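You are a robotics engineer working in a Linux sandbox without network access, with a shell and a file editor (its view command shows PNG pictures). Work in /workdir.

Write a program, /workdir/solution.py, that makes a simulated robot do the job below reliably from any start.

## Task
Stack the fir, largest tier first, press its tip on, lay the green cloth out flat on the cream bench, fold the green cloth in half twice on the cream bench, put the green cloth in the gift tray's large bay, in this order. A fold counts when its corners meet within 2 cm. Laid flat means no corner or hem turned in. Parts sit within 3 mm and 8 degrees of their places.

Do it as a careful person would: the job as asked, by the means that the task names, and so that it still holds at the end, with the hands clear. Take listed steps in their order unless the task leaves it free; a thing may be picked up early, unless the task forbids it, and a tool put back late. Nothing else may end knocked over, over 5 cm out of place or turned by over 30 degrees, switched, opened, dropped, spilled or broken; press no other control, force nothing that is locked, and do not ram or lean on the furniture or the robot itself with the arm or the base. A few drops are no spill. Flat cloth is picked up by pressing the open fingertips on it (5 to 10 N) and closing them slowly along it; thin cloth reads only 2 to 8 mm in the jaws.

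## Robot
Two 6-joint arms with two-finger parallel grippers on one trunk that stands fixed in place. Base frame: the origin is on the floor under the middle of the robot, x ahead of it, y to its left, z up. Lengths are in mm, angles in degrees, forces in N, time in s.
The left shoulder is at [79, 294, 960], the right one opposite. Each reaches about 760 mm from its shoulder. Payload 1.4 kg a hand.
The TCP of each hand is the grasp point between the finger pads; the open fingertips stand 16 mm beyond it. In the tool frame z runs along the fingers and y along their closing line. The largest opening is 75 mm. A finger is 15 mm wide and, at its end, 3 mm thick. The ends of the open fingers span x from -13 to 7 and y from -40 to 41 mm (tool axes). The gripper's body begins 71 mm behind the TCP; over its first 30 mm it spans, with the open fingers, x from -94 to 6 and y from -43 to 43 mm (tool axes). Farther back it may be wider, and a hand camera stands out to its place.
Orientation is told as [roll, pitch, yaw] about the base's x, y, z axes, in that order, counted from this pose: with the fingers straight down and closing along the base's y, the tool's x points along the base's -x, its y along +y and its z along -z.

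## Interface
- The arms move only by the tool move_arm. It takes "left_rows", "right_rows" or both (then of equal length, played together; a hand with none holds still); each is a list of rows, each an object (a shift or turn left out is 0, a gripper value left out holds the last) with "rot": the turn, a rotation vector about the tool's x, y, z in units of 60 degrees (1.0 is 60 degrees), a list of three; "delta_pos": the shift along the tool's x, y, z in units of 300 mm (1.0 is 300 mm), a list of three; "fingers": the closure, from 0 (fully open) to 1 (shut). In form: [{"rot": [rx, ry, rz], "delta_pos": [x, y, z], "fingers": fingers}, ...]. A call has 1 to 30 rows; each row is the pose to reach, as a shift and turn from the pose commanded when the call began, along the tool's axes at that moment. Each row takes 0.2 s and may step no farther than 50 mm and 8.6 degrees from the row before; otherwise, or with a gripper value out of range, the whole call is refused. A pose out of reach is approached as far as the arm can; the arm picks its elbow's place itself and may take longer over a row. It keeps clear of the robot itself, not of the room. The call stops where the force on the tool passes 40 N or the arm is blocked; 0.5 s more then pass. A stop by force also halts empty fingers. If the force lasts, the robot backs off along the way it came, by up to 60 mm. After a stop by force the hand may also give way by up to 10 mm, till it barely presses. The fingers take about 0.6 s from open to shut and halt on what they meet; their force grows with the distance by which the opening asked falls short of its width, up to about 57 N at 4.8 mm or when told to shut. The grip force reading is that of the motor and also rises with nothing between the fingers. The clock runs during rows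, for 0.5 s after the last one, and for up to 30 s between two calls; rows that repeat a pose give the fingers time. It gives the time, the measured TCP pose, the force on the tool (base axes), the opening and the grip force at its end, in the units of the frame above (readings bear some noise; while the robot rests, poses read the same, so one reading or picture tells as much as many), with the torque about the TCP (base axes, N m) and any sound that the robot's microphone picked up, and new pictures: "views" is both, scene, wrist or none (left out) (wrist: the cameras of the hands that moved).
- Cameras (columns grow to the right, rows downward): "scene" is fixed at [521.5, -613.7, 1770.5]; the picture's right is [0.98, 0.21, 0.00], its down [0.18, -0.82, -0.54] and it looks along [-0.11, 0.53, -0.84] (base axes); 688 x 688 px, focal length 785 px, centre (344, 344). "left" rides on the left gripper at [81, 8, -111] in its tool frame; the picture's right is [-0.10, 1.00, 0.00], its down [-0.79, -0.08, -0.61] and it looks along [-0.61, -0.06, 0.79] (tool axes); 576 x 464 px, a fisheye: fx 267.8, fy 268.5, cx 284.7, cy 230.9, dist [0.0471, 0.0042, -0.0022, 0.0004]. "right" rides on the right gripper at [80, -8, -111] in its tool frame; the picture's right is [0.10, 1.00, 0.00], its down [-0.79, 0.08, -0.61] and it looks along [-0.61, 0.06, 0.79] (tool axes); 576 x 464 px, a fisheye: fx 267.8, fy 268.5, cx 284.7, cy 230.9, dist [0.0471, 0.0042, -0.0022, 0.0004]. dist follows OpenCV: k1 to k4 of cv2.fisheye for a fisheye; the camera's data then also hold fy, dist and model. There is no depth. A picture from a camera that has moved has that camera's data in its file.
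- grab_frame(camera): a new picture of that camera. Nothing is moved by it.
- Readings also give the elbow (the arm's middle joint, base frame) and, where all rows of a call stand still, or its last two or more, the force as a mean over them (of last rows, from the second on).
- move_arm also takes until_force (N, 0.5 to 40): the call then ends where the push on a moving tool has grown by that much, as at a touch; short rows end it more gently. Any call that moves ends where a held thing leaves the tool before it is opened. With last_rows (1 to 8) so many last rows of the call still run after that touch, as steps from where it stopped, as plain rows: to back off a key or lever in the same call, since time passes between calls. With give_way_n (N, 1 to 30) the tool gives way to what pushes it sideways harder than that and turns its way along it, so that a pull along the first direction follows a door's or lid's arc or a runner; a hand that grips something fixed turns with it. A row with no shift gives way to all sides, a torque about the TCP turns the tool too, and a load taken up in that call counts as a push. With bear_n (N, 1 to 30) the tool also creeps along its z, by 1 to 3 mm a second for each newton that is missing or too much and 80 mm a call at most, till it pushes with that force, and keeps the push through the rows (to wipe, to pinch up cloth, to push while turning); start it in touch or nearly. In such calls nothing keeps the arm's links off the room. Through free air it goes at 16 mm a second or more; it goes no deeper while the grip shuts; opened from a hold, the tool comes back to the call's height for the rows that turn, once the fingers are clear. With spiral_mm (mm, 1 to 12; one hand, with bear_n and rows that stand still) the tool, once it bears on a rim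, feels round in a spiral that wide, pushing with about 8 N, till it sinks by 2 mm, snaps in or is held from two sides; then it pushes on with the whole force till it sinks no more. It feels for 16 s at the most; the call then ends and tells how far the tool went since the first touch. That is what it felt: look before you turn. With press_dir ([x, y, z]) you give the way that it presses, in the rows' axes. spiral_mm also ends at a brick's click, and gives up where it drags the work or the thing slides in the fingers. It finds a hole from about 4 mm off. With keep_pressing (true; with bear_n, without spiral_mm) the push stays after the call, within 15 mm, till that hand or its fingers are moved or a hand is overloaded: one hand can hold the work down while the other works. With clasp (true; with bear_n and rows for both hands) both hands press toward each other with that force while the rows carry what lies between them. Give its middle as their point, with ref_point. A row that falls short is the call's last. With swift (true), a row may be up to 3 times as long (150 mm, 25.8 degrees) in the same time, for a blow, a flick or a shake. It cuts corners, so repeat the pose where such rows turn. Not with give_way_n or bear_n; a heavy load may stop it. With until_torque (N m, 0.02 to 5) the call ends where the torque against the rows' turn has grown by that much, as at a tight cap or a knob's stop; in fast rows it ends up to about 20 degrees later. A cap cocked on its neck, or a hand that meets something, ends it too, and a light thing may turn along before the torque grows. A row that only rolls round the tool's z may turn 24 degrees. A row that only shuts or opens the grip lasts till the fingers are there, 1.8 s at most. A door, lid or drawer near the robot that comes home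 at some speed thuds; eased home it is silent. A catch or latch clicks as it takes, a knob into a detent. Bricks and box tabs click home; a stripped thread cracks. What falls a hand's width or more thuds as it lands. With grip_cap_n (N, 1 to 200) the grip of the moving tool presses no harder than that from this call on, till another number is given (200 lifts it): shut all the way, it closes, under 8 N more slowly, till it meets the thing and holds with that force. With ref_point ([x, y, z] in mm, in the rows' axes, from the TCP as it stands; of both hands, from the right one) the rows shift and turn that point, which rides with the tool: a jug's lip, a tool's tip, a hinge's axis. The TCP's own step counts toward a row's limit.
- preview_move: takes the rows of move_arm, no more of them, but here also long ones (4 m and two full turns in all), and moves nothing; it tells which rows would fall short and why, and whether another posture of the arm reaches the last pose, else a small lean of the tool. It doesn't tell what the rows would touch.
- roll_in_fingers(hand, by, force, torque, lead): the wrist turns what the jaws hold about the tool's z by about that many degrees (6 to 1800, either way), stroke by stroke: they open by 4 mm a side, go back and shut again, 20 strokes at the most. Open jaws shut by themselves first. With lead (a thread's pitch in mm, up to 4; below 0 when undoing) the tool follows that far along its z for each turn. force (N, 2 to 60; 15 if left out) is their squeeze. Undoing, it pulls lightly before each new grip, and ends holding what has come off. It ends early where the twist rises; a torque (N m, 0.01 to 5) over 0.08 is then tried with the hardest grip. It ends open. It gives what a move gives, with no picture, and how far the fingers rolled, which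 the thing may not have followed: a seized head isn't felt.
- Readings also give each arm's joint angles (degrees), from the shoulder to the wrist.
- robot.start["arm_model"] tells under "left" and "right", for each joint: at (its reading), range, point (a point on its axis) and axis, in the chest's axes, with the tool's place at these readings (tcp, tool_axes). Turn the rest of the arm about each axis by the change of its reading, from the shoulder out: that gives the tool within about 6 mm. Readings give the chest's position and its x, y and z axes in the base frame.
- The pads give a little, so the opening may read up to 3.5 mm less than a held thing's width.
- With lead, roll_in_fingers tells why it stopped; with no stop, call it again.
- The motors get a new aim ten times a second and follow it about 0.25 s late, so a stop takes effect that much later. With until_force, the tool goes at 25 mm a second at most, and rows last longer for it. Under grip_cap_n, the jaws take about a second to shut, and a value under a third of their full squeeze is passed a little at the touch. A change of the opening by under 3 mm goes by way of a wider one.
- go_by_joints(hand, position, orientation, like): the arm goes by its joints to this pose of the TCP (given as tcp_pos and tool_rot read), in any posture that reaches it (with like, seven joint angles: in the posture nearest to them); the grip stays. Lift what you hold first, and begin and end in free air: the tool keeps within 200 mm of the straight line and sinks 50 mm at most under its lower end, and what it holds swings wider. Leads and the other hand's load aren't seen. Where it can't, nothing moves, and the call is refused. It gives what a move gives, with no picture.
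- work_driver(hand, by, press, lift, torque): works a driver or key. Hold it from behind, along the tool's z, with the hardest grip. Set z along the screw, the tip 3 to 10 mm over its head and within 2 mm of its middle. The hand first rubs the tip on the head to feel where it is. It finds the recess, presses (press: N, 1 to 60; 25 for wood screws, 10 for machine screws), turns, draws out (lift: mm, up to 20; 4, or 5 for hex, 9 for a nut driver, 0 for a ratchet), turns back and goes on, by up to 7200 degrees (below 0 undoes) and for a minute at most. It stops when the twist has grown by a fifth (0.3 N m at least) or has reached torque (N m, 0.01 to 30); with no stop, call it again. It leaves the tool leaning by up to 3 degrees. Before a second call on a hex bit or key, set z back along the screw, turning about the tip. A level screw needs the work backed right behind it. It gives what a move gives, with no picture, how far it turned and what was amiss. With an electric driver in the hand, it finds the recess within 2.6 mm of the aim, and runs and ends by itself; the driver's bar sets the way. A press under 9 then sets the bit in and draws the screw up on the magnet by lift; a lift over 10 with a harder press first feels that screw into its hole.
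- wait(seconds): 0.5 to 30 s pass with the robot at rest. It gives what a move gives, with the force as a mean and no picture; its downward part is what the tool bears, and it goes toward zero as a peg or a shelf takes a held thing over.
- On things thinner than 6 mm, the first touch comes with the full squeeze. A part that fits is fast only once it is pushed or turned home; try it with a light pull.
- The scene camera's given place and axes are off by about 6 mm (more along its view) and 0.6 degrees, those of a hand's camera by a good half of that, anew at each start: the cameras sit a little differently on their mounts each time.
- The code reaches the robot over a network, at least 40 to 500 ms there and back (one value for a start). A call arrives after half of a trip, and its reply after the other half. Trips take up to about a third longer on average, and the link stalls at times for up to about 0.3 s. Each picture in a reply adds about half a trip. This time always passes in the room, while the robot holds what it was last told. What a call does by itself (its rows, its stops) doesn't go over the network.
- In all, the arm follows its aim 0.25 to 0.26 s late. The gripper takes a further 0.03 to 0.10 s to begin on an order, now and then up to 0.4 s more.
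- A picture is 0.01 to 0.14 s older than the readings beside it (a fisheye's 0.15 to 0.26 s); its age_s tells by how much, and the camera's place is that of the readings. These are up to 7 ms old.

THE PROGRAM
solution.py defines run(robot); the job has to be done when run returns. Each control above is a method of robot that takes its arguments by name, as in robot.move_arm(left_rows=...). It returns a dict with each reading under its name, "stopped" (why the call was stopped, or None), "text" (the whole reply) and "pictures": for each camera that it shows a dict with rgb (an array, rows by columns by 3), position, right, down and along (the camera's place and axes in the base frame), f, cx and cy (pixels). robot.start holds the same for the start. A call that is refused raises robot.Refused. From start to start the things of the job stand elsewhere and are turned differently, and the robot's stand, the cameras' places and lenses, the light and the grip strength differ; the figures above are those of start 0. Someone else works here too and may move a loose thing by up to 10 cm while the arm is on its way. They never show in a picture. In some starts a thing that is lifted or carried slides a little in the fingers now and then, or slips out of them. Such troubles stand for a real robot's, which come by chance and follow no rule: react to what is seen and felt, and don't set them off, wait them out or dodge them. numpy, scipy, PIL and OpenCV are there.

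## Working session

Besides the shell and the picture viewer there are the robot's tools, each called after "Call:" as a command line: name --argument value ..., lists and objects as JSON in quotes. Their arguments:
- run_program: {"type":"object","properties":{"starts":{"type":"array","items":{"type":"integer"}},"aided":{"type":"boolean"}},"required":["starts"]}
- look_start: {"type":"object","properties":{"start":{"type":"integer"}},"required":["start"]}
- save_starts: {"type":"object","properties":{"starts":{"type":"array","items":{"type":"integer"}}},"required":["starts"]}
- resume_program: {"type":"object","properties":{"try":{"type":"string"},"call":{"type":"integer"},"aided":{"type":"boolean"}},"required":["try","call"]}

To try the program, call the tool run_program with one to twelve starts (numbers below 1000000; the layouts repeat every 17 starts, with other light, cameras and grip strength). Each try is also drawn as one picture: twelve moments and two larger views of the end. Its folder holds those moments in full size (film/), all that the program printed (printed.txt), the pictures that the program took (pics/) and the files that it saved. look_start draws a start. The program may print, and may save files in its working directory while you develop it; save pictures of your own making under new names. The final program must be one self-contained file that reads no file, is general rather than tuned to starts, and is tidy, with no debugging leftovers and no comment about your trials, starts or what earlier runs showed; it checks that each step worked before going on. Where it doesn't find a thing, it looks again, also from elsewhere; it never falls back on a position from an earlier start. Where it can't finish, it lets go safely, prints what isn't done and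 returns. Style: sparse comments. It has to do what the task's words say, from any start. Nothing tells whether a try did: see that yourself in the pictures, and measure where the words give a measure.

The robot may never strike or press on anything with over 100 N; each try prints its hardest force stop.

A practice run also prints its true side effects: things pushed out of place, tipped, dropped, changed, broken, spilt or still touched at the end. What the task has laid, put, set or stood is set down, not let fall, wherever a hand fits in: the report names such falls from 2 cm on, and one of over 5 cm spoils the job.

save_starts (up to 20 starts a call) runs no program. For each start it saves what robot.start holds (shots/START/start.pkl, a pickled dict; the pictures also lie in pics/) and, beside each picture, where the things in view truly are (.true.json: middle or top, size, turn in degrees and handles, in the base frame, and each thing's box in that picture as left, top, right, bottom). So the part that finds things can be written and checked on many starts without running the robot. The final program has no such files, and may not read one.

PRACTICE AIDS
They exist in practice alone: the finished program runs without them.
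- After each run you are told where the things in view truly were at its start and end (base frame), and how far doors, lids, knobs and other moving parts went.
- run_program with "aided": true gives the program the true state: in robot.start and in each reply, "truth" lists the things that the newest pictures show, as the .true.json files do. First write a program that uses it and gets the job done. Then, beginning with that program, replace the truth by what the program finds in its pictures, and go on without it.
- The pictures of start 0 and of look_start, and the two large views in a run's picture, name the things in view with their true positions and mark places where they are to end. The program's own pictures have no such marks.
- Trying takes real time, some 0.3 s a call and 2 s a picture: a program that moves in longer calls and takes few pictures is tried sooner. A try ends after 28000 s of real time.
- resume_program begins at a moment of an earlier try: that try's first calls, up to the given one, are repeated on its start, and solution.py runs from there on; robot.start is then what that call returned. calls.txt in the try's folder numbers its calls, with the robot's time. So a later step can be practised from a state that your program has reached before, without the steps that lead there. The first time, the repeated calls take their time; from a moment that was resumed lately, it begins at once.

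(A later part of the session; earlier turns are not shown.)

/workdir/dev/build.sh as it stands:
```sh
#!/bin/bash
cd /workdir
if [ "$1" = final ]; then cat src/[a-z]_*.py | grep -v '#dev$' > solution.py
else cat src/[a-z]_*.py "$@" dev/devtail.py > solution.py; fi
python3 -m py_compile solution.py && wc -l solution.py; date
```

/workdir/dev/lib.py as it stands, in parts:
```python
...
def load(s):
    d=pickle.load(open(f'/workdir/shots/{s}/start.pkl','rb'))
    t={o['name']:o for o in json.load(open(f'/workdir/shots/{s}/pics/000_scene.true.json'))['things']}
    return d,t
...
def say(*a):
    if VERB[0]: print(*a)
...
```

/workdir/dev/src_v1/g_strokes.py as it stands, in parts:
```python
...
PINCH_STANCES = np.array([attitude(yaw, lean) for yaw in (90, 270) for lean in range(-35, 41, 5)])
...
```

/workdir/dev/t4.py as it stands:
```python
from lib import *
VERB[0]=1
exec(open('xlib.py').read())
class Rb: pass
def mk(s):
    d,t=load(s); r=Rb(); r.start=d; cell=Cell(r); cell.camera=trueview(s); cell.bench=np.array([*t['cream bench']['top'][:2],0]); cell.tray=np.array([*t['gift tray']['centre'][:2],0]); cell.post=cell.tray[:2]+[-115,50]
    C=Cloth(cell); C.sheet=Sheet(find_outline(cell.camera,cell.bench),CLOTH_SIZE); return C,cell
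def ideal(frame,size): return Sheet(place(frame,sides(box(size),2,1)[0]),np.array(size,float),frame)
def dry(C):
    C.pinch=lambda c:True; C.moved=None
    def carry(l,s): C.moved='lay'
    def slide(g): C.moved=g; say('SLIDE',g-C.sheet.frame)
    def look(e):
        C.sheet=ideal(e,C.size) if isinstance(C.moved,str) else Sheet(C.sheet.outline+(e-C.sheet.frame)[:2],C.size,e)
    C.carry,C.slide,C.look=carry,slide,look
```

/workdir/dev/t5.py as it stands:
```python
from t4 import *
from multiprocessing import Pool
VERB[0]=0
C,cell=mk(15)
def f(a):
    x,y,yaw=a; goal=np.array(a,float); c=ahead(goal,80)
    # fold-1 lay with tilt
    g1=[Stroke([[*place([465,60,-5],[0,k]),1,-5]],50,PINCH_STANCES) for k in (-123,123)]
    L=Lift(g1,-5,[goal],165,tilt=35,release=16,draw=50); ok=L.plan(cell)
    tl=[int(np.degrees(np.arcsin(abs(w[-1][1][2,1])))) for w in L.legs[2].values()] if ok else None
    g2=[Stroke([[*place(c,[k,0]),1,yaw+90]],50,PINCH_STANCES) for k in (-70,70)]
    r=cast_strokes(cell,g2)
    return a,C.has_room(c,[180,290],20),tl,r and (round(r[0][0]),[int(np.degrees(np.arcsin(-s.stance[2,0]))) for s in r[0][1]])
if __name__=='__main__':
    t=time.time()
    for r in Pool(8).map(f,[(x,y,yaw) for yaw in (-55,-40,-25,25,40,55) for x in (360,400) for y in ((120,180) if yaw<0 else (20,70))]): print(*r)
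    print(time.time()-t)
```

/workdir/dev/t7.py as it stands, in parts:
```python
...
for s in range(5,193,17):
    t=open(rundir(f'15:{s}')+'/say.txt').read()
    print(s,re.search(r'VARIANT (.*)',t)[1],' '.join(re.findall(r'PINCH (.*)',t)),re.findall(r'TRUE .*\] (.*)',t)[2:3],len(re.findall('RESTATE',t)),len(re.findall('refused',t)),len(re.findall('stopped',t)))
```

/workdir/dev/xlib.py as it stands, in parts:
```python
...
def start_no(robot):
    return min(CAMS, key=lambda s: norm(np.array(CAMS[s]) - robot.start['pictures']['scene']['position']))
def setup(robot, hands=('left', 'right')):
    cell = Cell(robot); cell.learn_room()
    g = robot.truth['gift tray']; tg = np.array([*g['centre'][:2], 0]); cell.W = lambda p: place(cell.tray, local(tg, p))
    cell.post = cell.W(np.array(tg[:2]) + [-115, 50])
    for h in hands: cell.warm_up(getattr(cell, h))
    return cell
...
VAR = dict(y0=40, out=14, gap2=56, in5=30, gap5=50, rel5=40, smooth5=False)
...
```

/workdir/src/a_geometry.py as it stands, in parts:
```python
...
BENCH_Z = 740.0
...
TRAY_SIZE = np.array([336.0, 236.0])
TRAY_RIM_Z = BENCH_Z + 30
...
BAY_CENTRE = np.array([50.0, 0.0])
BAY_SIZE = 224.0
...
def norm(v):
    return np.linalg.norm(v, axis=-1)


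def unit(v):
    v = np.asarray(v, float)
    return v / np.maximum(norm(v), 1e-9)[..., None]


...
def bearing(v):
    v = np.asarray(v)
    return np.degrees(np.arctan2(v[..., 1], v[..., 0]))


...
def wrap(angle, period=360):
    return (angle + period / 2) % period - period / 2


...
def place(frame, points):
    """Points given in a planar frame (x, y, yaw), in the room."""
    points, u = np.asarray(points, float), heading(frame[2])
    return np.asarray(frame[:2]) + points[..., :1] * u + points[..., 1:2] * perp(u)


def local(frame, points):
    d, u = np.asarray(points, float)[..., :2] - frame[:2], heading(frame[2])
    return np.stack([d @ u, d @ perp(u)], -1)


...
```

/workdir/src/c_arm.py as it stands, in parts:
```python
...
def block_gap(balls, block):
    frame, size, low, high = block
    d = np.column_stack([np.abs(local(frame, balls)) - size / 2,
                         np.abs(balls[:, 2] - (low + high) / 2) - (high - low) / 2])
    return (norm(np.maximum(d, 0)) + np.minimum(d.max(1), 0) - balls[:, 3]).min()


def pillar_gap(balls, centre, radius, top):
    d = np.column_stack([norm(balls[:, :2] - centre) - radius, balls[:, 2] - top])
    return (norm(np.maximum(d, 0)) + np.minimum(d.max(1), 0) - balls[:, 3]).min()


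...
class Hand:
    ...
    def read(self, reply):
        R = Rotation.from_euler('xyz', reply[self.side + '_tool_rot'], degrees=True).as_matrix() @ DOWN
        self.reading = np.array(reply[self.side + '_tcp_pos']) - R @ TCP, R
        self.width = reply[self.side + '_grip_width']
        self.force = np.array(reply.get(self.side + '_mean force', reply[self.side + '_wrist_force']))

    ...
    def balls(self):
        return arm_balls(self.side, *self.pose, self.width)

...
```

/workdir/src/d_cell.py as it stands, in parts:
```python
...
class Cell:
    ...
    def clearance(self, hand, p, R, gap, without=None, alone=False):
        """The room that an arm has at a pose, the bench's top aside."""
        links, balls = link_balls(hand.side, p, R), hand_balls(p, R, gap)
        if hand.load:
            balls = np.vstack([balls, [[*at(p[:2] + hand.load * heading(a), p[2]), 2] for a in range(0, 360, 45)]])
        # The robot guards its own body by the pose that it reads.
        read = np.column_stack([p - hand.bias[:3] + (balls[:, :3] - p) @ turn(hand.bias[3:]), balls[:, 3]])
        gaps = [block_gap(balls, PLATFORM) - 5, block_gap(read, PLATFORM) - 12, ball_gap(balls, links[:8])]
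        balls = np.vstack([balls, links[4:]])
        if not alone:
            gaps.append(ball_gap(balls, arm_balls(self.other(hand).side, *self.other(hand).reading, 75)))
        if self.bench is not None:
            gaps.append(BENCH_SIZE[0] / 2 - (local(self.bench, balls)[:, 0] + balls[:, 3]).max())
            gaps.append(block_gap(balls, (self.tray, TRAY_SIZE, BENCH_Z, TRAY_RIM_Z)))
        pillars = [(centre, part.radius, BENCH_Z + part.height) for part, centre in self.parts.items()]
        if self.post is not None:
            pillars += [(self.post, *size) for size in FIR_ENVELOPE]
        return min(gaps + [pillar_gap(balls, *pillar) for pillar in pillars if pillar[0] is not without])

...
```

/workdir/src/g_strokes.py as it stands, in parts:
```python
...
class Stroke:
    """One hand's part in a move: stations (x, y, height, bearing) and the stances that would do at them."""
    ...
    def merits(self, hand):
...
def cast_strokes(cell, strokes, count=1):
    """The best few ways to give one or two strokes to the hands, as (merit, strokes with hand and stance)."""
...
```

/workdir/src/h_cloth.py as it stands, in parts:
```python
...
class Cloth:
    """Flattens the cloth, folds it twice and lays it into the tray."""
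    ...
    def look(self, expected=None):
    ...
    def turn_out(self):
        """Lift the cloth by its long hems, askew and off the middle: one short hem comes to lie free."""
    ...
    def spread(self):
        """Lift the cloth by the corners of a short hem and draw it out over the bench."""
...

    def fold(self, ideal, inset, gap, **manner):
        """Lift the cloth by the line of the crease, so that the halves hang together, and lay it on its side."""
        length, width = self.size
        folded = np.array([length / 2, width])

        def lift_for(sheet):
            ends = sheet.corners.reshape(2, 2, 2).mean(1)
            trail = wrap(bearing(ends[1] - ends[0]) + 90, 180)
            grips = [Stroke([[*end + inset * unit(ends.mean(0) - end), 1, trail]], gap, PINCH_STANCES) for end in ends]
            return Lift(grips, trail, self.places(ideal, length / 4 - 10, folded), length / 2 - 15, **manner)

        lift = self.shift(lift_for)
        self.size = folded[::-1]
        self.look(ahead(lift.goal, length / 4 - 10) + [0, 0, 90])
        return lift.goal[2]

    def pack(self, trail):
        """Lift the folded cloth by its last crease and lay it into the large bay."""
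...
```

```bash
cd /workdir/dev && python3 - <<'E'
from t5 import *
VERB[0]=1
for a in ((400,70,40),(360,70,25),(400,120,-25),(380,60,0)): print(f(a))
g1=[Stroke([[*place([465,60,-5],[0,k]),1,-5]],50,PINCH_STANCES) for k in (-123,123)]
print(cast_strokes(cell,g1), [g.merits(h).max() for g in g1 for h in cell.hands])
for y in (-120,-90,-60,-30):
    print(y,[max(x for x in range(300,600,5) if np.isfinite(Stroke([[x,y,1,b]],50,PINCH_STANCES).merits(cell.right).max())) for b in (-30,-20,-10,0,10,20,30)])
E
```

```text
   margins [ 11.1  23.9  11.2 -22.2  21.5] [ 9 23 11 23  0]
   margins [ 11.1  27.9  12.8 -15.8  20.9] [ 4 23 11 22  0]
   margins [ 11.1  23.9  16.1 -29.6  39.9] [ 9 23  7 23  0]
   margins [ 11.1  27.9  11.2 -22.2  34.7] [ 4 23 11 23  0]
((400, 70, 40), np.True_, None, (16, [39, 0]))
   margins [ 12.5 -25.2  12.7 -29.6  21.4] [12 21 10 22 22]
   margins [ 11.6 -33.7  11.2 -25.   19.2] [10 21  8 21 22]
   margins [ 11.7 -39.9  11.6 -20.3  26.2] [13 21 10 21 21]
   margins [ 12.5 -25.2  10.6 -30.2  30.5] [12 21 23 22 22]
((360, 70, 25), np.True_, None, (16, [39, 0]))
   margins [12.3 -6.5 11.  90.8 20.9] [ 9 22  6 22  0]
   margins [ 11.1 -10.   10.9  92.5  20.6] [11 22  6 22 22]
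   margins [ 11.1 -10.   11.   90.8  35.3] [11 22  6 22 22]
   margins [ 11.1 -10.   10.8  92.2  18.7] [11 22  6 22 22]
((400, 120, -25), np.True_, None, (14, [-29, 20]))
   margins [11.1 17.8  3.1 44.6 13.3] [ 1 18 23 23 23]
plan [465.  60.  -5.] [380.  60.   0.] [('right', array([ 0., 10., 85.]), array([-35.4,   8.2,  84.2])), ('left', array([  0., -15., -95.]), array([ 35.9, -12.2, -98.7]))]
((380, 60, 0), np.False_, [35, 35], [])
[(np.float64(24.5), (<lib.Stroke object at 0x7efd5e70cf30>, <lib.Stroke object at 0x7efd5e70d080>))] [np.float64(5.5), np.float64(7.5), np.float64(7.5), np.float64(-inf)]
-120 [595, 595, 595, 590, 560, 550, 560]
-90 [595, 595, 595, 585, 555, 540, 540]
-60 [595, 595, 595, 585, 555, 530, 525]
-30 [595, 595, 595, 580, 550, 520, 505]
```

```bash
cd /workdir/dev && sed -i 's/tilt=35,release=16,draw=50/tilt=TILT[0],release=16,draw=TILT[1]/; s/^VERB\[0\]=0/VERB[0]=0; TILT=[25,25]/' t5.py && python3 - <<'E'
from t5 import *
for r in Pool(2).map(f,[(x,y,yaw) for yaw in (-90,-70,-50,-30,30,50,70,90) for x in (400,430) for y in ((80,140) if yaw<0 else (-40,20,80))]):
    if r[2] and r[3]: print(*r)
E
```

```text
(400, 80, -30) False [25, 25] (15, [-29, 25])
(400, 80, 30) True [25, 25] (12, [39, 0])
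(430, 20, 50) True [25, 25] (14, [39, 0])
```

```bash
cd /workdir && cat > dev/ed.py <<'E'
def sub(f,a,b):
    f='/workdir/'+f; s=open(f).read(); assert s.count(a)==1,(f,a[:60],s.count(a)); open(f,'w').write(s.replace(a,b))
def between(f,a,b,new):
    f='/workdir/'+f; s=open(f).read(); assert s.count(a)==1,(f,a,s.count(a)); i=s.index(a); j=s.index(b,i) if b else len(s); open(f,'w').write(s[:i]+new+s[j:])
E
cd dev && python3 - <<'E'
from ed import *
sub('src/h_cloth.py','def fold(self, ideal, inset, gap, **manner):','def fold(self, ideal, spots, gap, **manner):')
sub('src/h_cloth.py','[Stroke([[*end + inset * unit(ends.mean(0) - end), 1, trail]], gap, PINCH_STANCES) for end in ends]','[Stroke([[*ends[0] + t * (ends[1] - ends[0]), 1, trail]], gap, PINCH_STANCES) for t in spots]')
E
cat > x4.py <<'E'
def cloth_job(C, v):
    C.turn_out(); C.spread()
    m1 = [dict(tilt=35, release=16, draw=35), dict(tilt=20, release=20, draw=25), dict(tilt=0, release=30, draw=0)]
    C.fold([380, VAR['y0'], 0], (0.076, 0.924), 50, **m1[v % 3])
    trail = C.fold([390, VAR['y0'] - 50, 0], (0.5,), (74, 50)[v % 2], **m1[(v // 2) % 3])
    VAR.update([dict(in5=30, gap5=50), dict(in5=8, gap5=60), dict(in5=40, gap5=70, rel5=74, smooth5=True), dict(in5=8, gap5=60, rel5=60, smooth5=True)][v // 3])
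    C.pack(trail)
def experiment(robot):
    v = (start_no(robot) - 5) // 17; VAR['y0'] = 120
    cell = setup(robot); C = Cloth(cell); C.look(); cloth_job(C, v)
E
cat > t6.py <<'E'
from t4 import *
exec(open('x4.py').read())
import lib
for s in map(int,sys.argv[1:]):
    VAR['y0']=120 if s%17==5 else 40; lib.VAR=VAR
    C,cell=mk(s); dry(C); t=time.time()
    try: cloth_job(C,0)
    except Failed as e: print('FAILED',e)
    print(s,time.time()-t)
E
python3 -c "
from lib import *
print({k:v['centre'][:2] for k,v in load(5)[1].items() if 'tier' in k or 'tip' in k})"; python3 t6.py 5 | sed 's/array//g; s/  */ /g' | cut -c1-200
```

```text
{'largest fir tier': [279.0, -166.0], 'large fir tier': [584.0, -195.0], 'middle fir tier': [373.0, -122.0], 'small fir tier': [365.0, -205.0], 'smallest fir tier': [511.0, -167.0], 'fir tip': [296.0, -99.0]}
turn_out [-37, -64, -89, -77, -97, -127, 55, 49, 32, -37, -52, -74]
 margins [ 10.9 112.9 11.1 67.6 46. ] [21 26 15 13 15]
plan [426.4 146.2 195.9] [520. 160. 197.] [('right', ([ 0. , -15. , 105.9]), ([-16.2, -22.3, 112.2])), ('left', ([ 0. , 0. , -74.1]), ([ 0., 0., -73.]))]
 place [389.9 145.7 0.9] None 31.5
 margins [10.9 37.1 10.9 57.1 29.5] [ 9 35 9 35 35]
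plan [334.7 153.5 2. ] [315. 120. -5.] [('right', ([ 0., 0., 137.]), ([ 0., 0., 130.])), ('left', ([ 0., 0., 47.]), ([ 0., 0., 40.]))]
 place [483.5 158.7 2. ] None 40.0
 margins [ 3.3 69.4 11.8 45.6 12.3] [23 23 11 22 22]
plan [463.4 107. -5. ] [380. 120. 0.] [('left', ([ 0., 0., 85.]), ([-31., 0., 90.])), ('right', ([ 0., -5., 85.]), ([-35.1, -4.1, 92.9]))]
 margins [13.9 55.4] [ 8 18]
plan [460. 120. -90.] [390. 70. 0.] [('right', ([ 0., -35., -0.]), ([-40.5, -28. , 111.9]))]
 place [452.5 70. 90. ] [432.5 50. 90. ] 12.1
SLIDE [-20. -20. 0.]
 place [432.5 50. 90. ] [412.5 30. 90. ] 12.1
SLIDE [-20. -20. 0.]
 place [412.5 30. 90. ] [392.5 10. 90. ] 12.1
SLIDE [-20. -20. 0.]
 place [392.5 10. 90. ] [372.5 -10. 90. ] 12.1
SLIDE [-20. -20. 0.]
 place [372.5 -10. 90. ] [352.5 -30. 90. ] 12.1
SLIDE [-20. -20. 0.]
 place [352.5 -30. 90. ] [332.5 -50. 90. ] 12.1
SLIDE [-20. -20. 0.]
FAILED the hands cannot take hold of the cloth
5 6.905208110809326
```

```bash
cd /workdir/dev && python3 - <<'E'
from ed import *
sub('src/c_arm.py','def pillar_gap(','''def tray_gap(balls, tray):
    spots = local(tray, balls)
    outside = np.abs(spots) - TRAY_SIZE / 2
    level = np.maximum(norm(np.maximum(outside, 0)) + np.minimum(outside.max(1), 0), BAY_SIZE / 2 - np.abs(spots - BAY_CENTRE).max(1))
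    d = np.column_stack([level, balls[:, 2] - TRAY_RIM_Z])
    return (norm(np.maximum(d, 0)) + np.minimum(d.max(1), 0) - balls[:, 3]).min()


def pillar_gap(''')
sub('src/d_cell.py','block_gap(balls, (self.tray, TRAY_SIZE, BENCH_Z, TRAY_RIM_Z))','tray_gap(balls, self.tray)')
sub('src/h_cloth.py','trail = wrap(bearing(ends[1] - ends[0]) + 90, 180)','trail = ideal[2] + wrap(bearing(ends[1] - ends[0]) + 90 - ideal[2], 180)')
sub('dev/x4.py',"[390, VAR['y0'] - 50, 0]","[390, VAR['y0'] - 70, 90]")
E
python3 t6.py 5 | sed 's/array//g; s/  */ /g' | cut -c1-200 | tail -5;  python3 t6.py 3 15 0 6 7 2 | sed 's/array//g; s/  */ /g' | grep -v "margins\|place" | cut -c1-60
```

```text
 margins [ 3.7 77.3] [20 17]
plan [460. 120. 90.] [390. 50. 90.] [('left', ([ 0., 0., -0.]), ([26.9, -8. , 0.6]))]
 margins [10.9 43.8] [19 27]
plan [390. 70. 90.] [ 389.5 -390. 0. ] [('right', ([ 0., -5., -0.]), ([ 0., -5., -90.]))]
5 3.331432819366455
turn_out [-41, -72, -95, -97, -119, -148, 52, 53, 36, -37, -
SLIDE [ -60. -220. 0.]
turn_out [-41, -72, -95, -97, -119, -148, 52, 53, 36, -37, -
plan [507.4 -80.4 231.9] [550. 80. 197.] [('right', ([ 0. , 
plan [349.7 73. 2. ] [335. 40. -5.] [('right', ([ 0., 0., 13
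plan [483.4 27. -5. ] [380. 40. 0.] [('left', ([ 0., 0., -95
plan [460. 40. 90.] [390. -30. 90.] [('left', ([ 0., -5., -0
plan [390. -10. 90.] [ 489.5 -390. 0. ] [('right', ([ 0., 0.
3 4.042442083358765
turn_out [-66, -90, -123, -101, -134, -166, 38, 49, 52, -20,
SLIDE [ -80. -180. 0.]
turn_out [-66, -90, -123, -101, -134, -166, 38, 49, 52, -20,
plan [506.6 84. 223.3] [530. 100. 185.] [('right', ([ -0. , 
plan [317.9 137.4 -10. ] [335. 100. -5.] [('right', ([ 0., 0
plan [483.4 87. -5. ] [380. 80. 0.] [('left', ([ 0., 10., 85
plan [460. 80. 90.] [390. -30. 90.] [('left', ([ 0., 0., -0.
plan [390. -10. 90.] [ 489.5 -240. 0. ] [('right', ([ 0., 0.
15 4.2458415031433105
turn_out [-58, -89, -134, -89, -122, -154, 46, 56, 44, -31, 
SLIDE [ -80. -200. 0.]
turn_out [-58, -89, -134, -89, -122, -154, 46, 56, 44, -31, 
plan [433. 108.1 201.8] [520. 140. 197.] [('right', ([ 0. , 
plan [319.7 133. 2. ] [315. 100. -5.] [('right', ([ 0., 0., 
plan [463.4 87. -5. ] [350. 80. 0.] [('left', ([ -0., -10., 
plan [430. 80. 90.] [390. -30. 90.] [('left', ([ 0., 0., -0.
plan [390. -10. 90.] [ 439.5 -240. 0. ] [('right', ([ 0., 0.
0 5.58183217048645
turn_out [-436, -455, -477, -473, -505, -527, -365, -351, -3
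plan [296.6 246. 197.4] [520. 80. 197.] [('right', ([ -0. , 
plan [304.7 72.5 2. ] [315. 40. -5.] [('right', ([ 0., 0., 1
plan [463.4 27. -5. ] [380. 40. 0.] [('left', ([ 0., 0., -95
plan [460. 40. 90.] [390. -30. 90.] [('left', ([ 0., -5., -0
plan [390. -10. 90.] [ 389.5 -390. 0. ] [('right', ([ 0., 0.
6 3.1067726612091064
turn_out [-36, -63, -88, -79, -99, -129, 54, 47, 30, -37, -5
SLIDE [ -60. -240. 0.]
turn_out [-36, -63, -88, -79, -99, -129, 54, 47, 30, -37, -5
plan [474.1 67.6 209.7] [530. 100. 185.] [('right', ([ 0. , 
plan [347.4 132.2 -10. ] [335. 100. -5.] [('right', ([ 0., 0
plan [483.4 87. -5. ] [380. 80. 0.] [('left', ([ 0., 10., 85
plan [460. 80. 90.] [390. -30. 90.] [('left', ([ 0., 0., -0.
plan [390. -10. 90.] [ 489.5 -240. 0. ] [('right', ([ 0., 0.
7 3.781816005706787
turn_out [-44, -74, -97, -98, -121, -150, 54, 55, 52, -20, -
SLIDE [ -60. -200. 0.]
turn_out [-44, -74, -97, -98, -121, -150, 54, 55, 52, -20, -
plan [490.9 -20.9 216. ] [550. 80. 197.] [('right', ([ 0., 1
plan [349.7 73. 2. ] [335. 40. -5.] [('right', ([ 0., 0., 13
plan [483.4 27. -5. ] [380. 40. 0.] [('left', ([ 0., 0., -95
plan [460. 40. 90.] [390. -30. 90.] [('left', ([ 0., -5., -0
plan [390. -10. 90.] [ 489.5 -340. 0. ] [('right', ([ 0., 0.
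2 3.5418572425842285
```

```bash
cd /workdir && dev/build.sh dev/xlib.py dev/x4.py
```

```text
1797 solution.py
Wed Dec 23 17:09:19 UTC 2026
```

Call:
run_program --starts '[5,22,39,56,73,90,107,124,141,158,175,192]' --aided true

```text
start 5: the program ran to its end; ended at 231 s after 94 calls; force stops 0; side effects: none; picture: runs/016_start5/film.png
truly, at the start (base frame, mm): largest fir tier middle [279.0, -166.0, 748.0], turned -103.0 degrees; large fir tier middle [584.0, -195.0, 748.0], turned -146.0 degrees; middle fir tier middle [373.0, -122.0, 748.0], turned 84.0 degrees; small fir tier middle [365.0, -205.0, 748.0], turned 163.0 degrees; smallest fir tier middle [511.0, -167.0, 748.0], turned 164.0 degrees; fir tip middle [296.0, -99.0, 755.0], turned 82.0 degrees; green cloth middle [413.0, 158.0, 742.0], its own corners [[284.0, 326.0, 741.0], [481.0, 115.0, 742.0], [568.0, 4.0, 741.0], [464.0, 179.0, 741.0]], 64% lying open; cream bench top [457.0, -95.0, 740.0], turned -90.0 degrees; gift tray's large bay top [432.0, -390.0, 745.0], turned -90.0 degrees; fir tree foot middle [267.0, -340.0, 809.0], turned -90.0 degrees; gift tray middle [382.0, -390.0, 755.0], turned -90.0 degrees
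truly, at the end (base frame, mm): largest fir tier middle [279.0, -166.0, 748.0], turned -103.0 degrees; large fir tier middle [584.0, -195.0, 748.0], turned -146.0 degrees; middle fir tier middle [373.0, -122.0, 748.0], turned 84.0 degrees; small fir tier middle [365.0, -205.0, 748.0], turned 163.0 degrees; smallest fir tier middle [511.0, -167.0, 748.0], turned 164.0 degrees; fir tip middle [296.0, -99.0, 755.0], turned 82.0 degrees; green cloth middle [438.0, -386.0, 756.0], its own corners [[521.0, -460.0, 746.0], [522.0, -442.0, 753.0], [468.0, -451.0, 745.0], [484.0, -479.0, 752.0]], 25% lying open; cream bench top [457.0, -95.0, 740.0], turned -90.0 degrees; gift tray's large bay top [432.0, -390.0, 745.0], turned -90.0 degrees; gift tray middle [382.0, -390.0, 755.0], turned -90.0 degrees; fir tree foot middle [267.0, -340.0, 809.0], turned -90.0 degrees

start 22: the program ran to its end; ended at 230 s after 85 calls; force stops 0; side effects: none; picture: runs/016_start22/film.png
truly, at the start (base frame, mm): largest fir tier middle [279.0, -166.0, 748.0], turned -103.0 degrees; large fir tier middle [584.0, -195.0, 748.0], turned -146.0 degrees; middle fir tier middle [373.0, -122.0, 748.0], turned 84.0 degrees; small fir tier middle [365.0, -205.0, 748.0], turned 163.0 degrees; smallest fir tier middle [511.0, -167.0, 748.0], turned 164.0 degrees; fir tip middle [296.0, -99.0, 755.0], turned 82.0 degrees; green cloth middle [413.0, 158.0, 742.0], its own corners [[284.0, 326.0, 741.0], [481.0, 115.0, 742.0], [568.0, 4.0, 741.0], [464.0, 179.0, 741.0]], 64% lying open; cream bench top [457.0, -95.0, 740.0], turned -90.0 degrees; gift tray's large bay top [432.0, -390.0, 745.0], turned -90.0 degrees; fir tree foot middle [267.0, -340.0, 809.0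], turned -90.0 degrees; gift tray middle [382.0, -390.0, 755.0], turned -90.0 degrees
truly, at the end (base frame, mm): largest fir tier middle [279.0, -166.0, 748.0], turned -103.0 degrees; large fir tier middle [584.0, -195.0, 748.0], turned -146.0 degrees; middle fir tier middle [373.0, -122.0, 748.0], turned 84.0 degrees; small fir tier middle [365.0, -205.0, 748.0], turned 163.0 degrees; smallest fir tier middle [511.0, -167.0, 748.0], turned 164.0 degrees; fir tip middle [296.0, -99.0, 755.0], turned 82.0 degrees; green cloth middle [477.0, -348.0, 761.0], its own corners [[592.0, -246.0, 741.0], [512.0, -265.0, 741.0], [507.0, -399.0, 746.0], [529.0, -443.0, 749.0]], 30% lying open; cream bench top [457.0, -95.0, 740.0], turned -90.0 degrees; gift tray's large bay top [432.0, -390.0, 745.0], turned -90.0 degrees; fir tree foot middle [267.0, -340.0, 809.0], turned -90.0 degrees; gift tray middle [382.0, -390.0, 755.0], turned -90.0 degrees

start 39: the program ran to its end; ended at 223 s after 87 calls; force stops 0; side effects: none; picture: runs/016_start39/film.png
truly, at the start (base frame, mm): largest fir tier middle [279.0, -166.0, 748.0], turned -103.0 degrees; large fir tier middle [584.0, -195.0, 748.0], turned -146.0 degrees; middle fir tier middle [373.0, -122.0, 748.0], turned 84.0 degrees; small fir tier middle [365.0, -205.0, 748.0], turned 163.0 degrees; smallest fir tier middle [511.0, -167.0, 748.0], turned 164.0 degrees; fir tip middle [296.0, -99.0, 755.0], turned 82.0 degrees; green cloth middle [413.0, 158.0, 742.0], its own corners [[284.0, 326.0, 741.0], [481.0, 115.0, 742.0], [568.0, 4.0, 741.0], [464.0, 179.0, 741.0]], 64% lying open; cream bench top [457.0, -95.0, 740.0], turned -90.0 degrees; gift tray's large bay top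 [432.0, -390.0, 745.0], turned -90.0 degrees; fir tree foot middle [267.0, -340.0, 809.0], turned -90.0 degrees; gift tray middle [382.0, -390.0, 755.0], turned -90.0 degrees
truly, at the end (base frame, mm): largest fir tier middle [279.0, -166.0, 748.0], turned -103.0 degrees; large fir tier middle [584.0, -195.0, 748.0], turned -146.0 degrees; middle fir tier middle [373.0, -122.0, 748.0], turned 84.0 degrees; small fir tier middle [365.0, -205.0, 748.0], turned 163.0 degrees; smallest fir tier middle [511.0, -167.0, 748.0], turned 164.0 degrees; fir tip middle [296.0, -99.0, 755.0], turned 82.0 degrees; green cloth middle [472.0, -314.0, 760.0], its own corners [[485.0, -149.0, 748.0], [482.0, -149.0, 746.0], [513.0, -470.0, 746.0], [502.0, -418.0, 762.0]], 36% lying open; cream bench top [457.0, -95.0, 740.0], turned -90.0 degrees; gift tray's large bay top [432.0, -390.0, 745.0], turned -90.0 degrees; gift tray middle [382.0, -390.0, 755.0], turned -90.0 degrees; fir tree foot middle [267.0, -340.0, 809.0], turned -90.0 degrees

start 56: the program ran to its end; ended at 302 s after 152 calls; force stops 0; side effects: none; picture: runs/016_start56/film.png
truly, at the start (base frame, mm): largest fir tier middle [279.0, -166.0, 748.0], turned -103.0 degrees; large fir tier middle [584.0, -195.0, 748.0], turned -146.0 degrees; middle fir tier middle [373.0, -122.0, 748.0], turned 84.0 degrees; small fir tier middle [365.0, -205.0, 748.0], turned 163.0 degrees; smallest fir tier middle [511.0, -167.0, 748.0], turned 164.0 degrees; fir tip middle [296.0, -99.0, 755.0], turned 82.0 degrees; green cloth middle [413.0, 158.0, 742.0], its own corners [[284.0, 326.0, 741.0], [481.0, 115.0, 742.0], [568.0, 4.0, 741.0], [464.0, 179.0, 741.0]], 64% lying open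; cream bench top [457.0, -95.0, 740.0], turned -90.0 degrees; gift tray's large bay top [432.0, -390.0, 745.0], turned -90.0 degrees; fir tree foot middle [267.0, -340.0, 809.0], turned -90.0 degrees; gift tray middle [382.0, -390.0, 755.0], turned -90.0 degrees
truly, at the end (base frame, mm): largest fir tier middle [279.0, -166.0, 748.0], turned -103.0 degrees; large fir tier middle [584.0, -195.0, 748.0], turned -146.0 degrees; middle fir tier middle [373.0, -122.0, 748.0], turned 84.0 degrees; small fir tier middle [365.0, -205.0, 748.0], turned 163.0 degrees; smallest fir tier middle [511.0, -167.0, 748.0], turned 164.0 degrees; fir tip middle [296.0, -99.0, 755.0], turned 82.0 degrees; green cloth middle [328.0, 42.0, 749.0], its own corners [[409.0, 214.0, 741.0], [402.0, -83.0, 741.0], [389.0, 87.0, 742.0], [373.0, 101.0, 742.0]], 33% lying open; cream bench top [457.0, -95.0, 740.0], turned -90.0 degrees; gift tray's large bay top [432.0, -390.0, 745.0], turned -90.0 degrees; fir tree foot middle [267.0, -340.0, 809.0], turned -90.0 degrees
<run_path>.Failed: the hands cannot take hold of the cloth

start 73: the program ran to its end; ended at 165 s after 78 calls; force stops 0; side effects: none; picture: runs/016_start73/film.png
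truly, at the start (base frame, mm): largest fir tier middle [279.0, -166.0, 748.0], turned -103.0 degrees; large fir tier middle [584.0, -195.0, 748.0], turned -146.0 degrees; middle fir tier middle [373.0, -122.0, 748.0], turned 84.0 degrees; small fir tier middle [365.0, -205.0, 748.0], turned 163.0 degrees; smallest fir tier middle [511.0, -167.0, 748.0], turned 164.0 degrees; fir tip middle [296.0, -99.0, 755.0], turned 82.0 degrees; green cloth middle [413.0, 158.0, 742.0], its own corners [[284.0, 326.0, 741.0], [481.0, 115.0, 742.0], [568.0, 4.0, 741.0], [464.0, 179.0, 741.0]], 64% lying open; cream bench top [457.0, -95.0, 740.0], turned -90.0 degrees; gift tray's large bay top [432.0, -390.0, 745.0], turned -90.0 degrees; fir tree foot middle [267.0, -340.0, 809.0], turned -90.0 degrees; gift tray middle [382.0, -390.0, 755.0], turned -90.0 degrees
truly, at the end (base frame, mm): largest fir tier middle [279.0, -166.0, 748.0], turned -103.0 degrees; large fir tier middle [584.0, -195.0, 748.0], turned -146.0 degrees; middle fir tier middle [373.0, -122.0, 748.0], turned 84.0 degrees; small fir tier middle [365.0, -205.0, 748.0], turned 163.0 degrees; smallest fir tier middle [511.0, -167.0, 748.0], turned 164.0 degrees; fir tip middle [296.0, -99.0, 755.0], turned 82.0 degrees; green cloth middle [427.0, 149.0, 743.0], its own corners [[271.0, 307.0, 741.0], [315.0, 53.0, 741.0], [551.0, -17.0, 741.0], [370.0, 213.0, 741.0]], 69% lying open; cream bench top [457.0, -95.0, 740.0], turned -90.0 degrees; gift tray's large bay top [432.0, -390.0, 745.0], turned -90.0 degrees; fir tree foot middle [267.0, -340.0, 809.0], turned -90.0 degrees
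<run_path>.Failed: the hands cannot take hold of the cloth

start 90: the program ran to its end; ended at 250 s after 124 calls; force stops 0; side effects: none; picture: runs/016_start90/film.png
truly, at the start (base frame, mm): largest fir tier middle [279.0, -166.0, 748.0], turned -103.0 degrees; large fir tier middle [584.0, -195.0, 748.0], turned -146.0 degrees; middle fir tier middle [373.0, -122.0, 748.0], turned 84.0 degrees; small fir tier middle [365.0, -205.0, 748.0], turned 163.0 degrees; smallest fir tier middle [511.0, -167.0, 748.0], turned 164.0 degrees; fir tip middle [296.0, -99.0, 755.0], turned 82.0 degrees; green cloth middle [413.0, 158.0, 742.0], its own corners [[284.0, 326.0, 741.0], [481.0, 115.0, 742.0], [568.0, 4.0, 741.0], [464.0, 179.0, 741.0]], 64% lying open; cream bench top [457.0, -95.0, 740.0], turned -90.0 degrees; gift tray's large bay top [432.0, -390.0, 745.0], turned -90.0 degrees; fir tree foot middle [267.0, -340.0, 809.0], turned -90.0 degrees; gift tray middle [382.0, -390.0, 755.0], turned -90.0 degrees
truly, at the end (base frame, mm): largest fir tier middle [279.0, -166.0, 748.0], turned -103.0 degrees; large fir tier middle [584.0, -195.0, 748.0], turned -146.0 degrees; middle fir tier middle [373.0, -122.0, 748.0], turned 84.0 degrees; small fir tier middle [365.0, -205.0, 748.0], turned 163.0 degrees; smallest fir tier middle [511.0, -167.0, 748.0], turned 164.0 degrees; fir tip middle [296.0, -99.0, 755.0], turned 82.0 degrees; green cloth middle [349.0, 45.0, 750.0], its own corners [[428.0, 202.0, 741.0], [447.0, -81.0, 741.0], [356.0, 97.0, 741.0], [374.0, 102.0, 741.0]], 34% lying open; cream bench top [457.0, -95.0, 740.0], turned -90.0 degrees; gift tray's large bay top [432.0, -390.0, 745.0], turned -90.0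 degrees; fir tree foot middle [267.0, -340.0, 809.0], turned -90.0 degrees; gift tray middle [382.0, -390.0, 755.0], turned -90.0 degrees
<run_path>.Failed: the hands cannot take hold of the cloth

start 107: the program ran to its end; ended at 186 s after 80 calls; force stops 0; side effects: none; picture: runs/016_start107/film.png
truly, at the start (base frame, mm): largest fir tier middle [279.0, -166.0, 748.0], turned -103.0 degrees; large fir tier middle [584.0, -195.0, 748.0], turned -146.0 degrees; middle fir tier middle [373.0, -122.0, 748.0], turned 84.0 degrees; small fir tier middle [365.0, -205.0, 748.0], turned 163.0 degrees; smallest fir tier middle [511.0, -167.0, 748.0], turned 164.0 degrees; fir tip middle [296.0, -99.0, 755.0], turned 82.0 degrees; green cloth middle [413.0, 158.0, 742.0], its own corners [[284.0, 326.0, 741.0], [481.0, 115.0, 742.0], [568.0, 4.0, 741.0], [464.0, 179.0, 741.0]], 64% lying open; cream bench top [457.0, -95.0, 740.0], turned -90.0 degrees; gift tray's large bay top [432.0, -390.0, 745.0], turned -90.0 degrees; fir tree foot middle [267.0, -340.0, 809.0], turned -90.0 degrees; gift tray middle [382.0, -390.0, 755.0], turned -90.0 degrees
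truly, at the end (base frame, mm): largest fir tier middle [279.0, -166.0, 748.0], turned -103.0 degrees; large fir tier middle [584.0, -195.0, 748.0], turned -146.0 degrees; middle fir tier middle [373.0, -122.0, 748.0], turned 84.0 degrees; small fir tier middle [365.0, -205.0, 748.0], turned 163.0 degrees; smallest fir tier middle [511.0, -167.0, 748.0], turned 164.0 degrees; fir tip middle [296.0, -99.0, 755.0], turned 82.0 degrees; green cloth middle [436.0, 167.0, 743.0], its own corners [[279.0, 325.0, 741.0], [292.0, 53.0, 741.0], [564.0, 4.0, 741.0], [394.0, 248.0, 741.0]], 70% lying open; cream bench top [457.0, -95.0, 740.0], turned -90.0 degrees; gift tray's large bay top [432.0, -390.0, 745.0], turned -90.0 degrees; fir tree foot middle [267.0, -340.0, 809.0], turned -90.0 degrees
<run_path>.Failed: the hands cannot take hold of the cloth

start 124: the program ran to its end; ended at 252 s after 105 calls; force stops 0; side effects: none; picture: runs/016_start124/film.png
truly, at the start (base frame, mm): largest fir tier middle [279.0, -166.0, 748.0], turned -103.0 degrees; large fir tier middle [584.0, -195.0, 748.0], turned -146.0 degrees; middle fir tier middle [373.0, -122.0, 748.0], turned 84.0 degrees; small fir tier middle [365.0, -205.0, 748.0], turned 163.0 degrees; smallest fir tier middle [511.0, -167.0, 748.0], turned 164.0 degrees; fir tip middle [296.0, -99.0, 755.0], turned 82.0 degrees; green cloth middle [413.0, 158.0, 742.0], its own corners [[284.0, 326.0, 741.0], [481.0, 115.0, 742.0], [568.0, 4.0, 741.0], [464.0, 179.0, 741.0]], 64% lying open; cream bench top [457.0, -95.0, 740.0], turned -90.0 degrees; gift tray's large bay top [432.0, -390.0, 745.0], turned -90.0 degrees; fir tree foot middle [267.0, -340.0, 809.0], turned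 -90.0 degrees; gift tray middle [382.0, -390.0, 755.0], turned -90.0 degrees
truly, at the end (base frame, mm): largest fir tier middle [279.0, -166.0, 748.0], turned -103.0 degrees; large fir tier middle [584.0, -195.0, 748.0], turned -146.0 degrees; middle fir tier middle [373.0, -122.0, 748.0], turned 84.0 degrees; small fir tier middle [365.0, -205.0, 748.0], turned 163.0 degrees; smallest fir tier middle [511.0, -167.0, 748.0], turned 164.0 degrees; fir tip middle [296.0, -99.0, 755.0], turned 82.0 degrees; green cloth middle [439.0, -340.0, 763.0], its own corners [[572.0, -360.0, 779.0], [537.0, -226.0, 741.0], [515.0, -374.0, 746.0], [414.0, -420.0, 748.0]], 34% lying open; cream bench top [457.0, -95.0, 740.0], turned -90.0 degrees; gift tray's large bay top [432.0, -390.0, 745.0], turned -90.0 degrees; gift tray middle [382.0, -390.0, 755.0], turned -90.0 degrees; fir tree foot middle [267.0, -340.0, 809.0], turned -90.0 degrees

start 141: the program ran to its end; ended at 259 s after 102 calls; force stops 0; side effects: none; picture: runs/016_start141/film.png
truly, at the start (base frame, mm): largest fir tier middle [279.0, -166.0, 748.0], turned -103.0 degrees; large fir tier middle [584.0, -195.0, 748.0], turned -146.0 degrees; middle fir tier middle [373.0, -122.0, 748.0], turned 84.0 degrees; small fir tier middle [365.0, -205.0, 748.0], turned 163.0 degrees; smallest fir tier middle [511.0, -167.0, 748.0], turned 164.0 degrees; fir tip middle [296.0, -99.0, 755.0], turned 82.0 degrees; green cloth middle [413.0, 158.0, 742.0], its own corners [[284.0, 326.0, 741.0], [481.0, 115.0, 742.0], [568.0, 4.0, 741.0], [464.0, 179.0, 741.0]], 64% lying open; cream bench top [457.0, -95.0, 740.0], turned -90.0 degrees; gift tray's large bay top [432.0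, -390.0, 745.0], turned -90.0 degrees; fir tree foot middle [267.0, -340.0, 809.0], turned -90.0 degrees; gift tray middle [382.0, -390.0, 755.0], turned -90.0 degrees
truly, at the end (base frame, mm): largest fir tier middle [279.0, -166.0, 748.0], turned -103.0 degrees; large fir tier middle [584.0, -195.0, 748.0], turned -146.0 degrees; middle fir tier middle [373.0, -122.0, 748.0], turned 84.0 degrees; small fir tier middle [365.0, -205.0, 748.0], turned 163.0 degrees; smallest fir tier middle [511.0, -167.0, 748.0], turned 164.0 degrees; fir tip middle [296.0, -99.0, 755.0], turned 82.0 degrees; green cloth middle [393.0, 103.0, 751.0], its own corners [[486.0, 167.0, 741.0], [456.0, 142.0, 749.0], [470.0, 116.0, 741.0], [472.0, 168.0, 749.0]], 23% lying open; cream bench top [457.0, -95.0, 740.0], turned -90.0 degrees; gift tray's large bay top [432.0, -390.0, 745.0], turned -90.0 degrees
<run_path>.Failed: the hands cannot take hold of the cloth

start 158: the program ran to its end; ended at 168 s after 75 calls; force stops 0; side effects: none; picture: runs/016_start158/film.png
truly, at the start (base frame, mm): largest fir tier middle [279.0, -166.0, 748.0], turned -103.0 degrees; large fir tier middle [584.0, -195.0, 748.0], turned -146.0 degrees; middle fir tier middle [373.0, -122.0, 748.0], turned 84.0 degrees; small fir tier middle [365.0, -205.0, 748.0], turned 163.0 degrees; smallest fir tier middle [511.0, -167.0, 748.0], turned 164.0 degrees; fir tip middle [296.0, -99.0, 755.0], turned 82.0 degrees; green cloth middle [413.0, 158.0, 742.0], its own corners [[284.0, 326.0, 741.0], [481.0, 115.0, 742.0], [568.0, 4.0, 741.0], [464.0, 179.0, 741.0]], 64% lying open; cream bench top [457.0, -95.0, 740.0], turned -90.0 degrees; gift tray's large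 bay top [432.0, -390.0, 745.0], turned -90.0 degrees; fir tree foot middle [267.0, -340.0, 809.0], turned -90.0 degrees; gift tray middle [382.0, -390.0, 755.0], turned -90.0 degrees
truly, at the end (base frame, mm): largest fir tier middle [279.0, -166.0, 748.0], turned -103.0 degrees; large fir tier middle [584.0, -195.0, 748.0], turned -146.0 degrees; middle fir tier middle [373.0, -122.0, 748.0], turned 84.0 degrees; small fir tier middle [365.0, -205.0, 748.0], turned 163.0 degrees; smallest fir tier middle [511.0, -167.0, 748.0], turned 164.0 degrees; fir tip middle [296.0, -99.0, 755.0], turned 82.0 degrees; green cloth middle [435.0, 164.0, 743.0], its own corners [[282.0, 325.0, 741.0], [280.0, 33.0, 744.0], [558.0, 0.0, 741.0], [376.0, 237.0, 741.0]], 70% lying open; cream bench top [457.0, -95.0, 740.0], turned -90.0 degrees; gift tray's large bay top [432.0, -390.0, 745.0], turned -90.0 degrees; fir tree foot middle [267.0, -340.0, 809.0], turned -90.0 degrees
<run_path>.Failed: the hands cannot take hold of the cloth

start 175: the program ran to its end; ended at 267 s after 122 calls; force stops 0; side effects: none; picture: runs/016_start175/film.png
truly, at the start (base frame, mm): largest fir tier middle [279.0, -166.0, 748.0], turned -103.0 degrees; large fir tier middle [584.0, -195.0, 748.0], turned -146.0 degrees; middle fir tier middle [373.0, -122.0, 748.0], turned 84.0 degrees; small fir tier middle [365.0, -205.0, 748.0], turned 163.0 degrees; smallest fir tier middle [511.0, -167.0, 748.0], turned 164.0 degrees; fir tip middle [296.0, -99.0, 755.0], turned 82.0 degrees; green cloth middle [413.0, 158.0, 742.0], its own corners [[284.0, 326.0, 741.0], [481.0, 115.0, 742.0], [568.0, 4.0, 741.0], [464.0, 179.0, 741.0]], 64% lying open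; cream bench top [457.0, -95.0, 740.0], turned -90.0 degrees; gift tray's large bay top [432.0, -390.0, 745.0], turned -90.0 degrees; fir tree foot middle [267.0, -340.0, 809.0], turned -90.0 degrees; gift tray middle [382.0, -390.0, 755.0], turned -90.0 degrees
truly, at the end (base frame, mm): largest fir tier middle [279.0, -166.0, 748.0], turned -103.0 degrees; large fir tier middle [584.0, -195.0, 748.0], turned -146.0 degrees; middle fir tier middle [373.0, -122.0, 748.0], turned 84.0 degrees; small fir tier middle [365.0, -205.0, 748.0], turned 163.0 degrees; smallest fir tier middle [511.0, -167.0, 748.0], turned 164.0 degrees; fir tip middle [296.0, -99.0, 755.0], turned 82.0 degrees; green cloth middle [307.0, 16.0, 747.0], its own corners [[348.0, 128.0, 741.0], [359.0, 76.0, 741.0], [421.0, 75.0, 741.0], [390.0, 104.0, 741.0]], 31% lying open; cream bench top [457.0, -95.0, 740.0], turned -90.0 degrees; gift tray's large bay top [432.0, -390.0, 745.0], turned -90.0 degrees; fir tree foot middle [267.0, -340.0, 809.0], turned -90.0 degrees; gift tray middle [382.0, -390.0, 755.0], turned -90.0 degrees
<run_path>.Failed: the hands cannot take hold of the cloth

start 192: the program ran to its end; ended at 272 s after 126 calls; force stops 0; side effects: none; picture: runs/016_start192/film.png
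truly, at the start (base frame, mm): largest fir tier middle [279.0, -166.0, 748.0], turned -103.0 degrees; large fir tier middle [584.0, -195.0, 748.0], turned -146.0 degrees; middle fir tier middle [373.0, -122.0, 748.0], turned 84.0 degrees; small fir tier middle [365.0, -205.0, 748.0], turned 163.0 degrees; smallest fir tier middle [511.0, -167.0, 748.0], turned 164.0 degrees; fir tip middle [296.0, -99.0, 755.0], turned 82.0 degrees; green cloth middle [413.0, 158.0, 742.0], its own corners [[284.0, 326.0, 741.0], [481.0, 115.0, 742.0], [568.0, 4.0, 741.0], [464.0, 179.0, 741.0]], 64% lying open; cream bench top [457.0, -95.0, 740.0], turned -90.0 degrees; gift tray's large bay top [432.0, -390.0, 745.0], turned -90.0 degrees; fir tree foot middle [267.0, -340.0, 809.0], turned -90.0 degrees; gift tray middle [382.0, -390.0, 755.0], turned -90.0 degrees
truly, at the end (base frame, mm): largest fir tier middle [279.0, -166.0, 748.0], turned -103.0 degrees; large fir tier middle [584.0, -195.0, 748.0], turned -146.0 degrees; middle fir tier middle [373.0, -122.0, 748.0], turned 84.0 degrees; small fir tier middle [365.0, -205.0, 748.0], turned 163.0 degrees; smallest fir tier middle [511.0, -167.0, 748.0], turned 164.0 degrees; fir tip middle [296.0, -99.0, 755.0], turned 82.0 degrees; green cloth middle [317.0, 40.0, 749.0], its own corners [[418.0, 185.0, 742.0], [353.0, -68.0, 745.0], [363.0, 99.0, 742.0], [353.0, 111.0, 742.0]], 26% lying open; cream bench top [457.0, -95.0, 740.0], turned -90.0 degrees; gift tray's large bay top [432.0, -390.0, 745.0], turned -90.0 degrees; fir tree foot middle [267.0, -340.0, 809.0], turned -90.0 degrees; gift tray middle [382.0, -390.0, 755.0], turned -90.0 degrees
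<run_path>.Failed: the hands cannot take hold of the cloth
```

```bash
cd /workdir/dev && cat > rep.py <<'E'
# per look: lies_open, skew, corner mismatches; pinch widths in between
from lib import *
import re
for d in sorted(glob.glob(f'/workdir/runs/{int(sys.argv[1]):03d}_*'),key=lambda d:int(d.split('start')[1].split('_')[0])):
    out=[]
    for l in open(d+'/say.txt'):
        if l.startswith('PINCH'): out.append('w'+l[7:-2].replace(', ','/'))
        if l.startswith('slide'): out.append('SL')
        if l.startswith('STEP'): out.append('|'+l[5:-1])
        if l.startswith('TRUE'):
            P=np.array(eval(l[5:l.index(']]')+2]))[:,:2]; o=float(l.split()[-2])
            if o>.85: s=f'[{o} sk{wrap(bearing(P[0]-P[1]+P[3]-P[2])-bearing(P[3]-P[0]+P[2]-P[1])-90,180):.1f}]'
            elif .42<o<.58 and norm(P[0]-P[3])<70: s=f'[{o} {norm(P[0]-P[3]):.0f},{norm(P[1]-P[2]):.0f}]'
            elif o<=.42: s=f'[{o} {cdist(P,P).max():.0f}]'
            else: s=f'[{o}]'
            if not out or out[-1]!=s: out.append(s)
    print(d.split('start')[1],' '.join(out)[:int((sys.argv[2:] or [220])[0])])
E
python3 rep.py 16; python3 film.py 200 8 16:5 16:22 16:39 16:56 16:141 16:124 -t look1,look2,look3,hang3,laid3,look4,hang4,laid4; python3 - <<'E'
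import cv2; print(cv2.imread('/workdir/dev/a.jpg').shape)
E
```

```text
5 [0.64] w2.2/2.3 [0.61] w1.8/0.0 w1.8/2.0 [0.97 sk8.0] w1.8/1.8 [0.52 4,16] w9.4 [0.24 35] w2.3 [0.25 55]
22 [0.64] w2.3/1.9 [0.61] w1.9/1.9 [1.0 sk1.7] w1.9/1.9 [0.5 11,6] w1.5 [0.3 292] w2.7 [0.3 208]
39 [0.64] w2.2/1.9 [0.61] w1.9/1.6 [0.96 sk-4.6] w1.6/1.9 [0.5 66,46] w2.6 [0.28 135] w1.9 [0.36 323]
56 [0.64] w2.1/2.0 [0.67] w1.8/1.5 [1.0 sk2.2] w2.0/2.1 [0.53 24,28] w1.7 [0.31 299] SL [0.32 299] SL [0.32 298] SL [0.32 297] SL [0.33 298] SL [0.33 296] SL [0.33 297]
73 [0.64] w2.0/2.0 [0.69]
90 [0.64] w2.2/2.2 [0.61] w1.9/1.6 [0.95 sk10.5] w1.9/1.9 [0.51 6,6] w1.9 [0.33 286] SL [0.34 285] SL [0.34 286] SL [0.33 286] SL [0.34 285] SL [0.34 284] SL [0.34 284]
107 [0.64] w1.9/1.9 [0.7]
124 [0.64] w2.1/2.4 [0.7] w1.8/0.0 w1.8/2.1 [0.98 sk2.7] w1.8/1.8 [0.54 26,45] w1.8 [0.33 284] w3.1 [0.34 230]
141 [0.64] w2.0/2.0 [0.69] w2.0/1.7 [0.97 sk3.6] w1.7/2.0 [0.49 33,34] w2.6 [0.23 53]
158 [0.64] w2.0/2.0 [0.7]
175 [0.64] w2.0/2.0 [0.67] w1.7/1.7 [0.91 sk5.4] w1.7/1.7 [0.51 59,35] w2.4 [0.28 88] SL [0.28 93] SL [0.3 92] SL [0.31 92] SL [0.31 91] SL [0.31 91] SL [0.31 90]
192 [0.64] w2.0/2.3 [0.68] w1.9/1.6 [0.93 sk10.6] w1.8/1.8 [0.56 64,37] w1.8 [0.24 266] SL [0.26 264] SL [0.26 263] SL [0.26 260] SL [0.27 262] SL [0.27 261] SL [0.26 260]
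(1800, 1600, 3)
```

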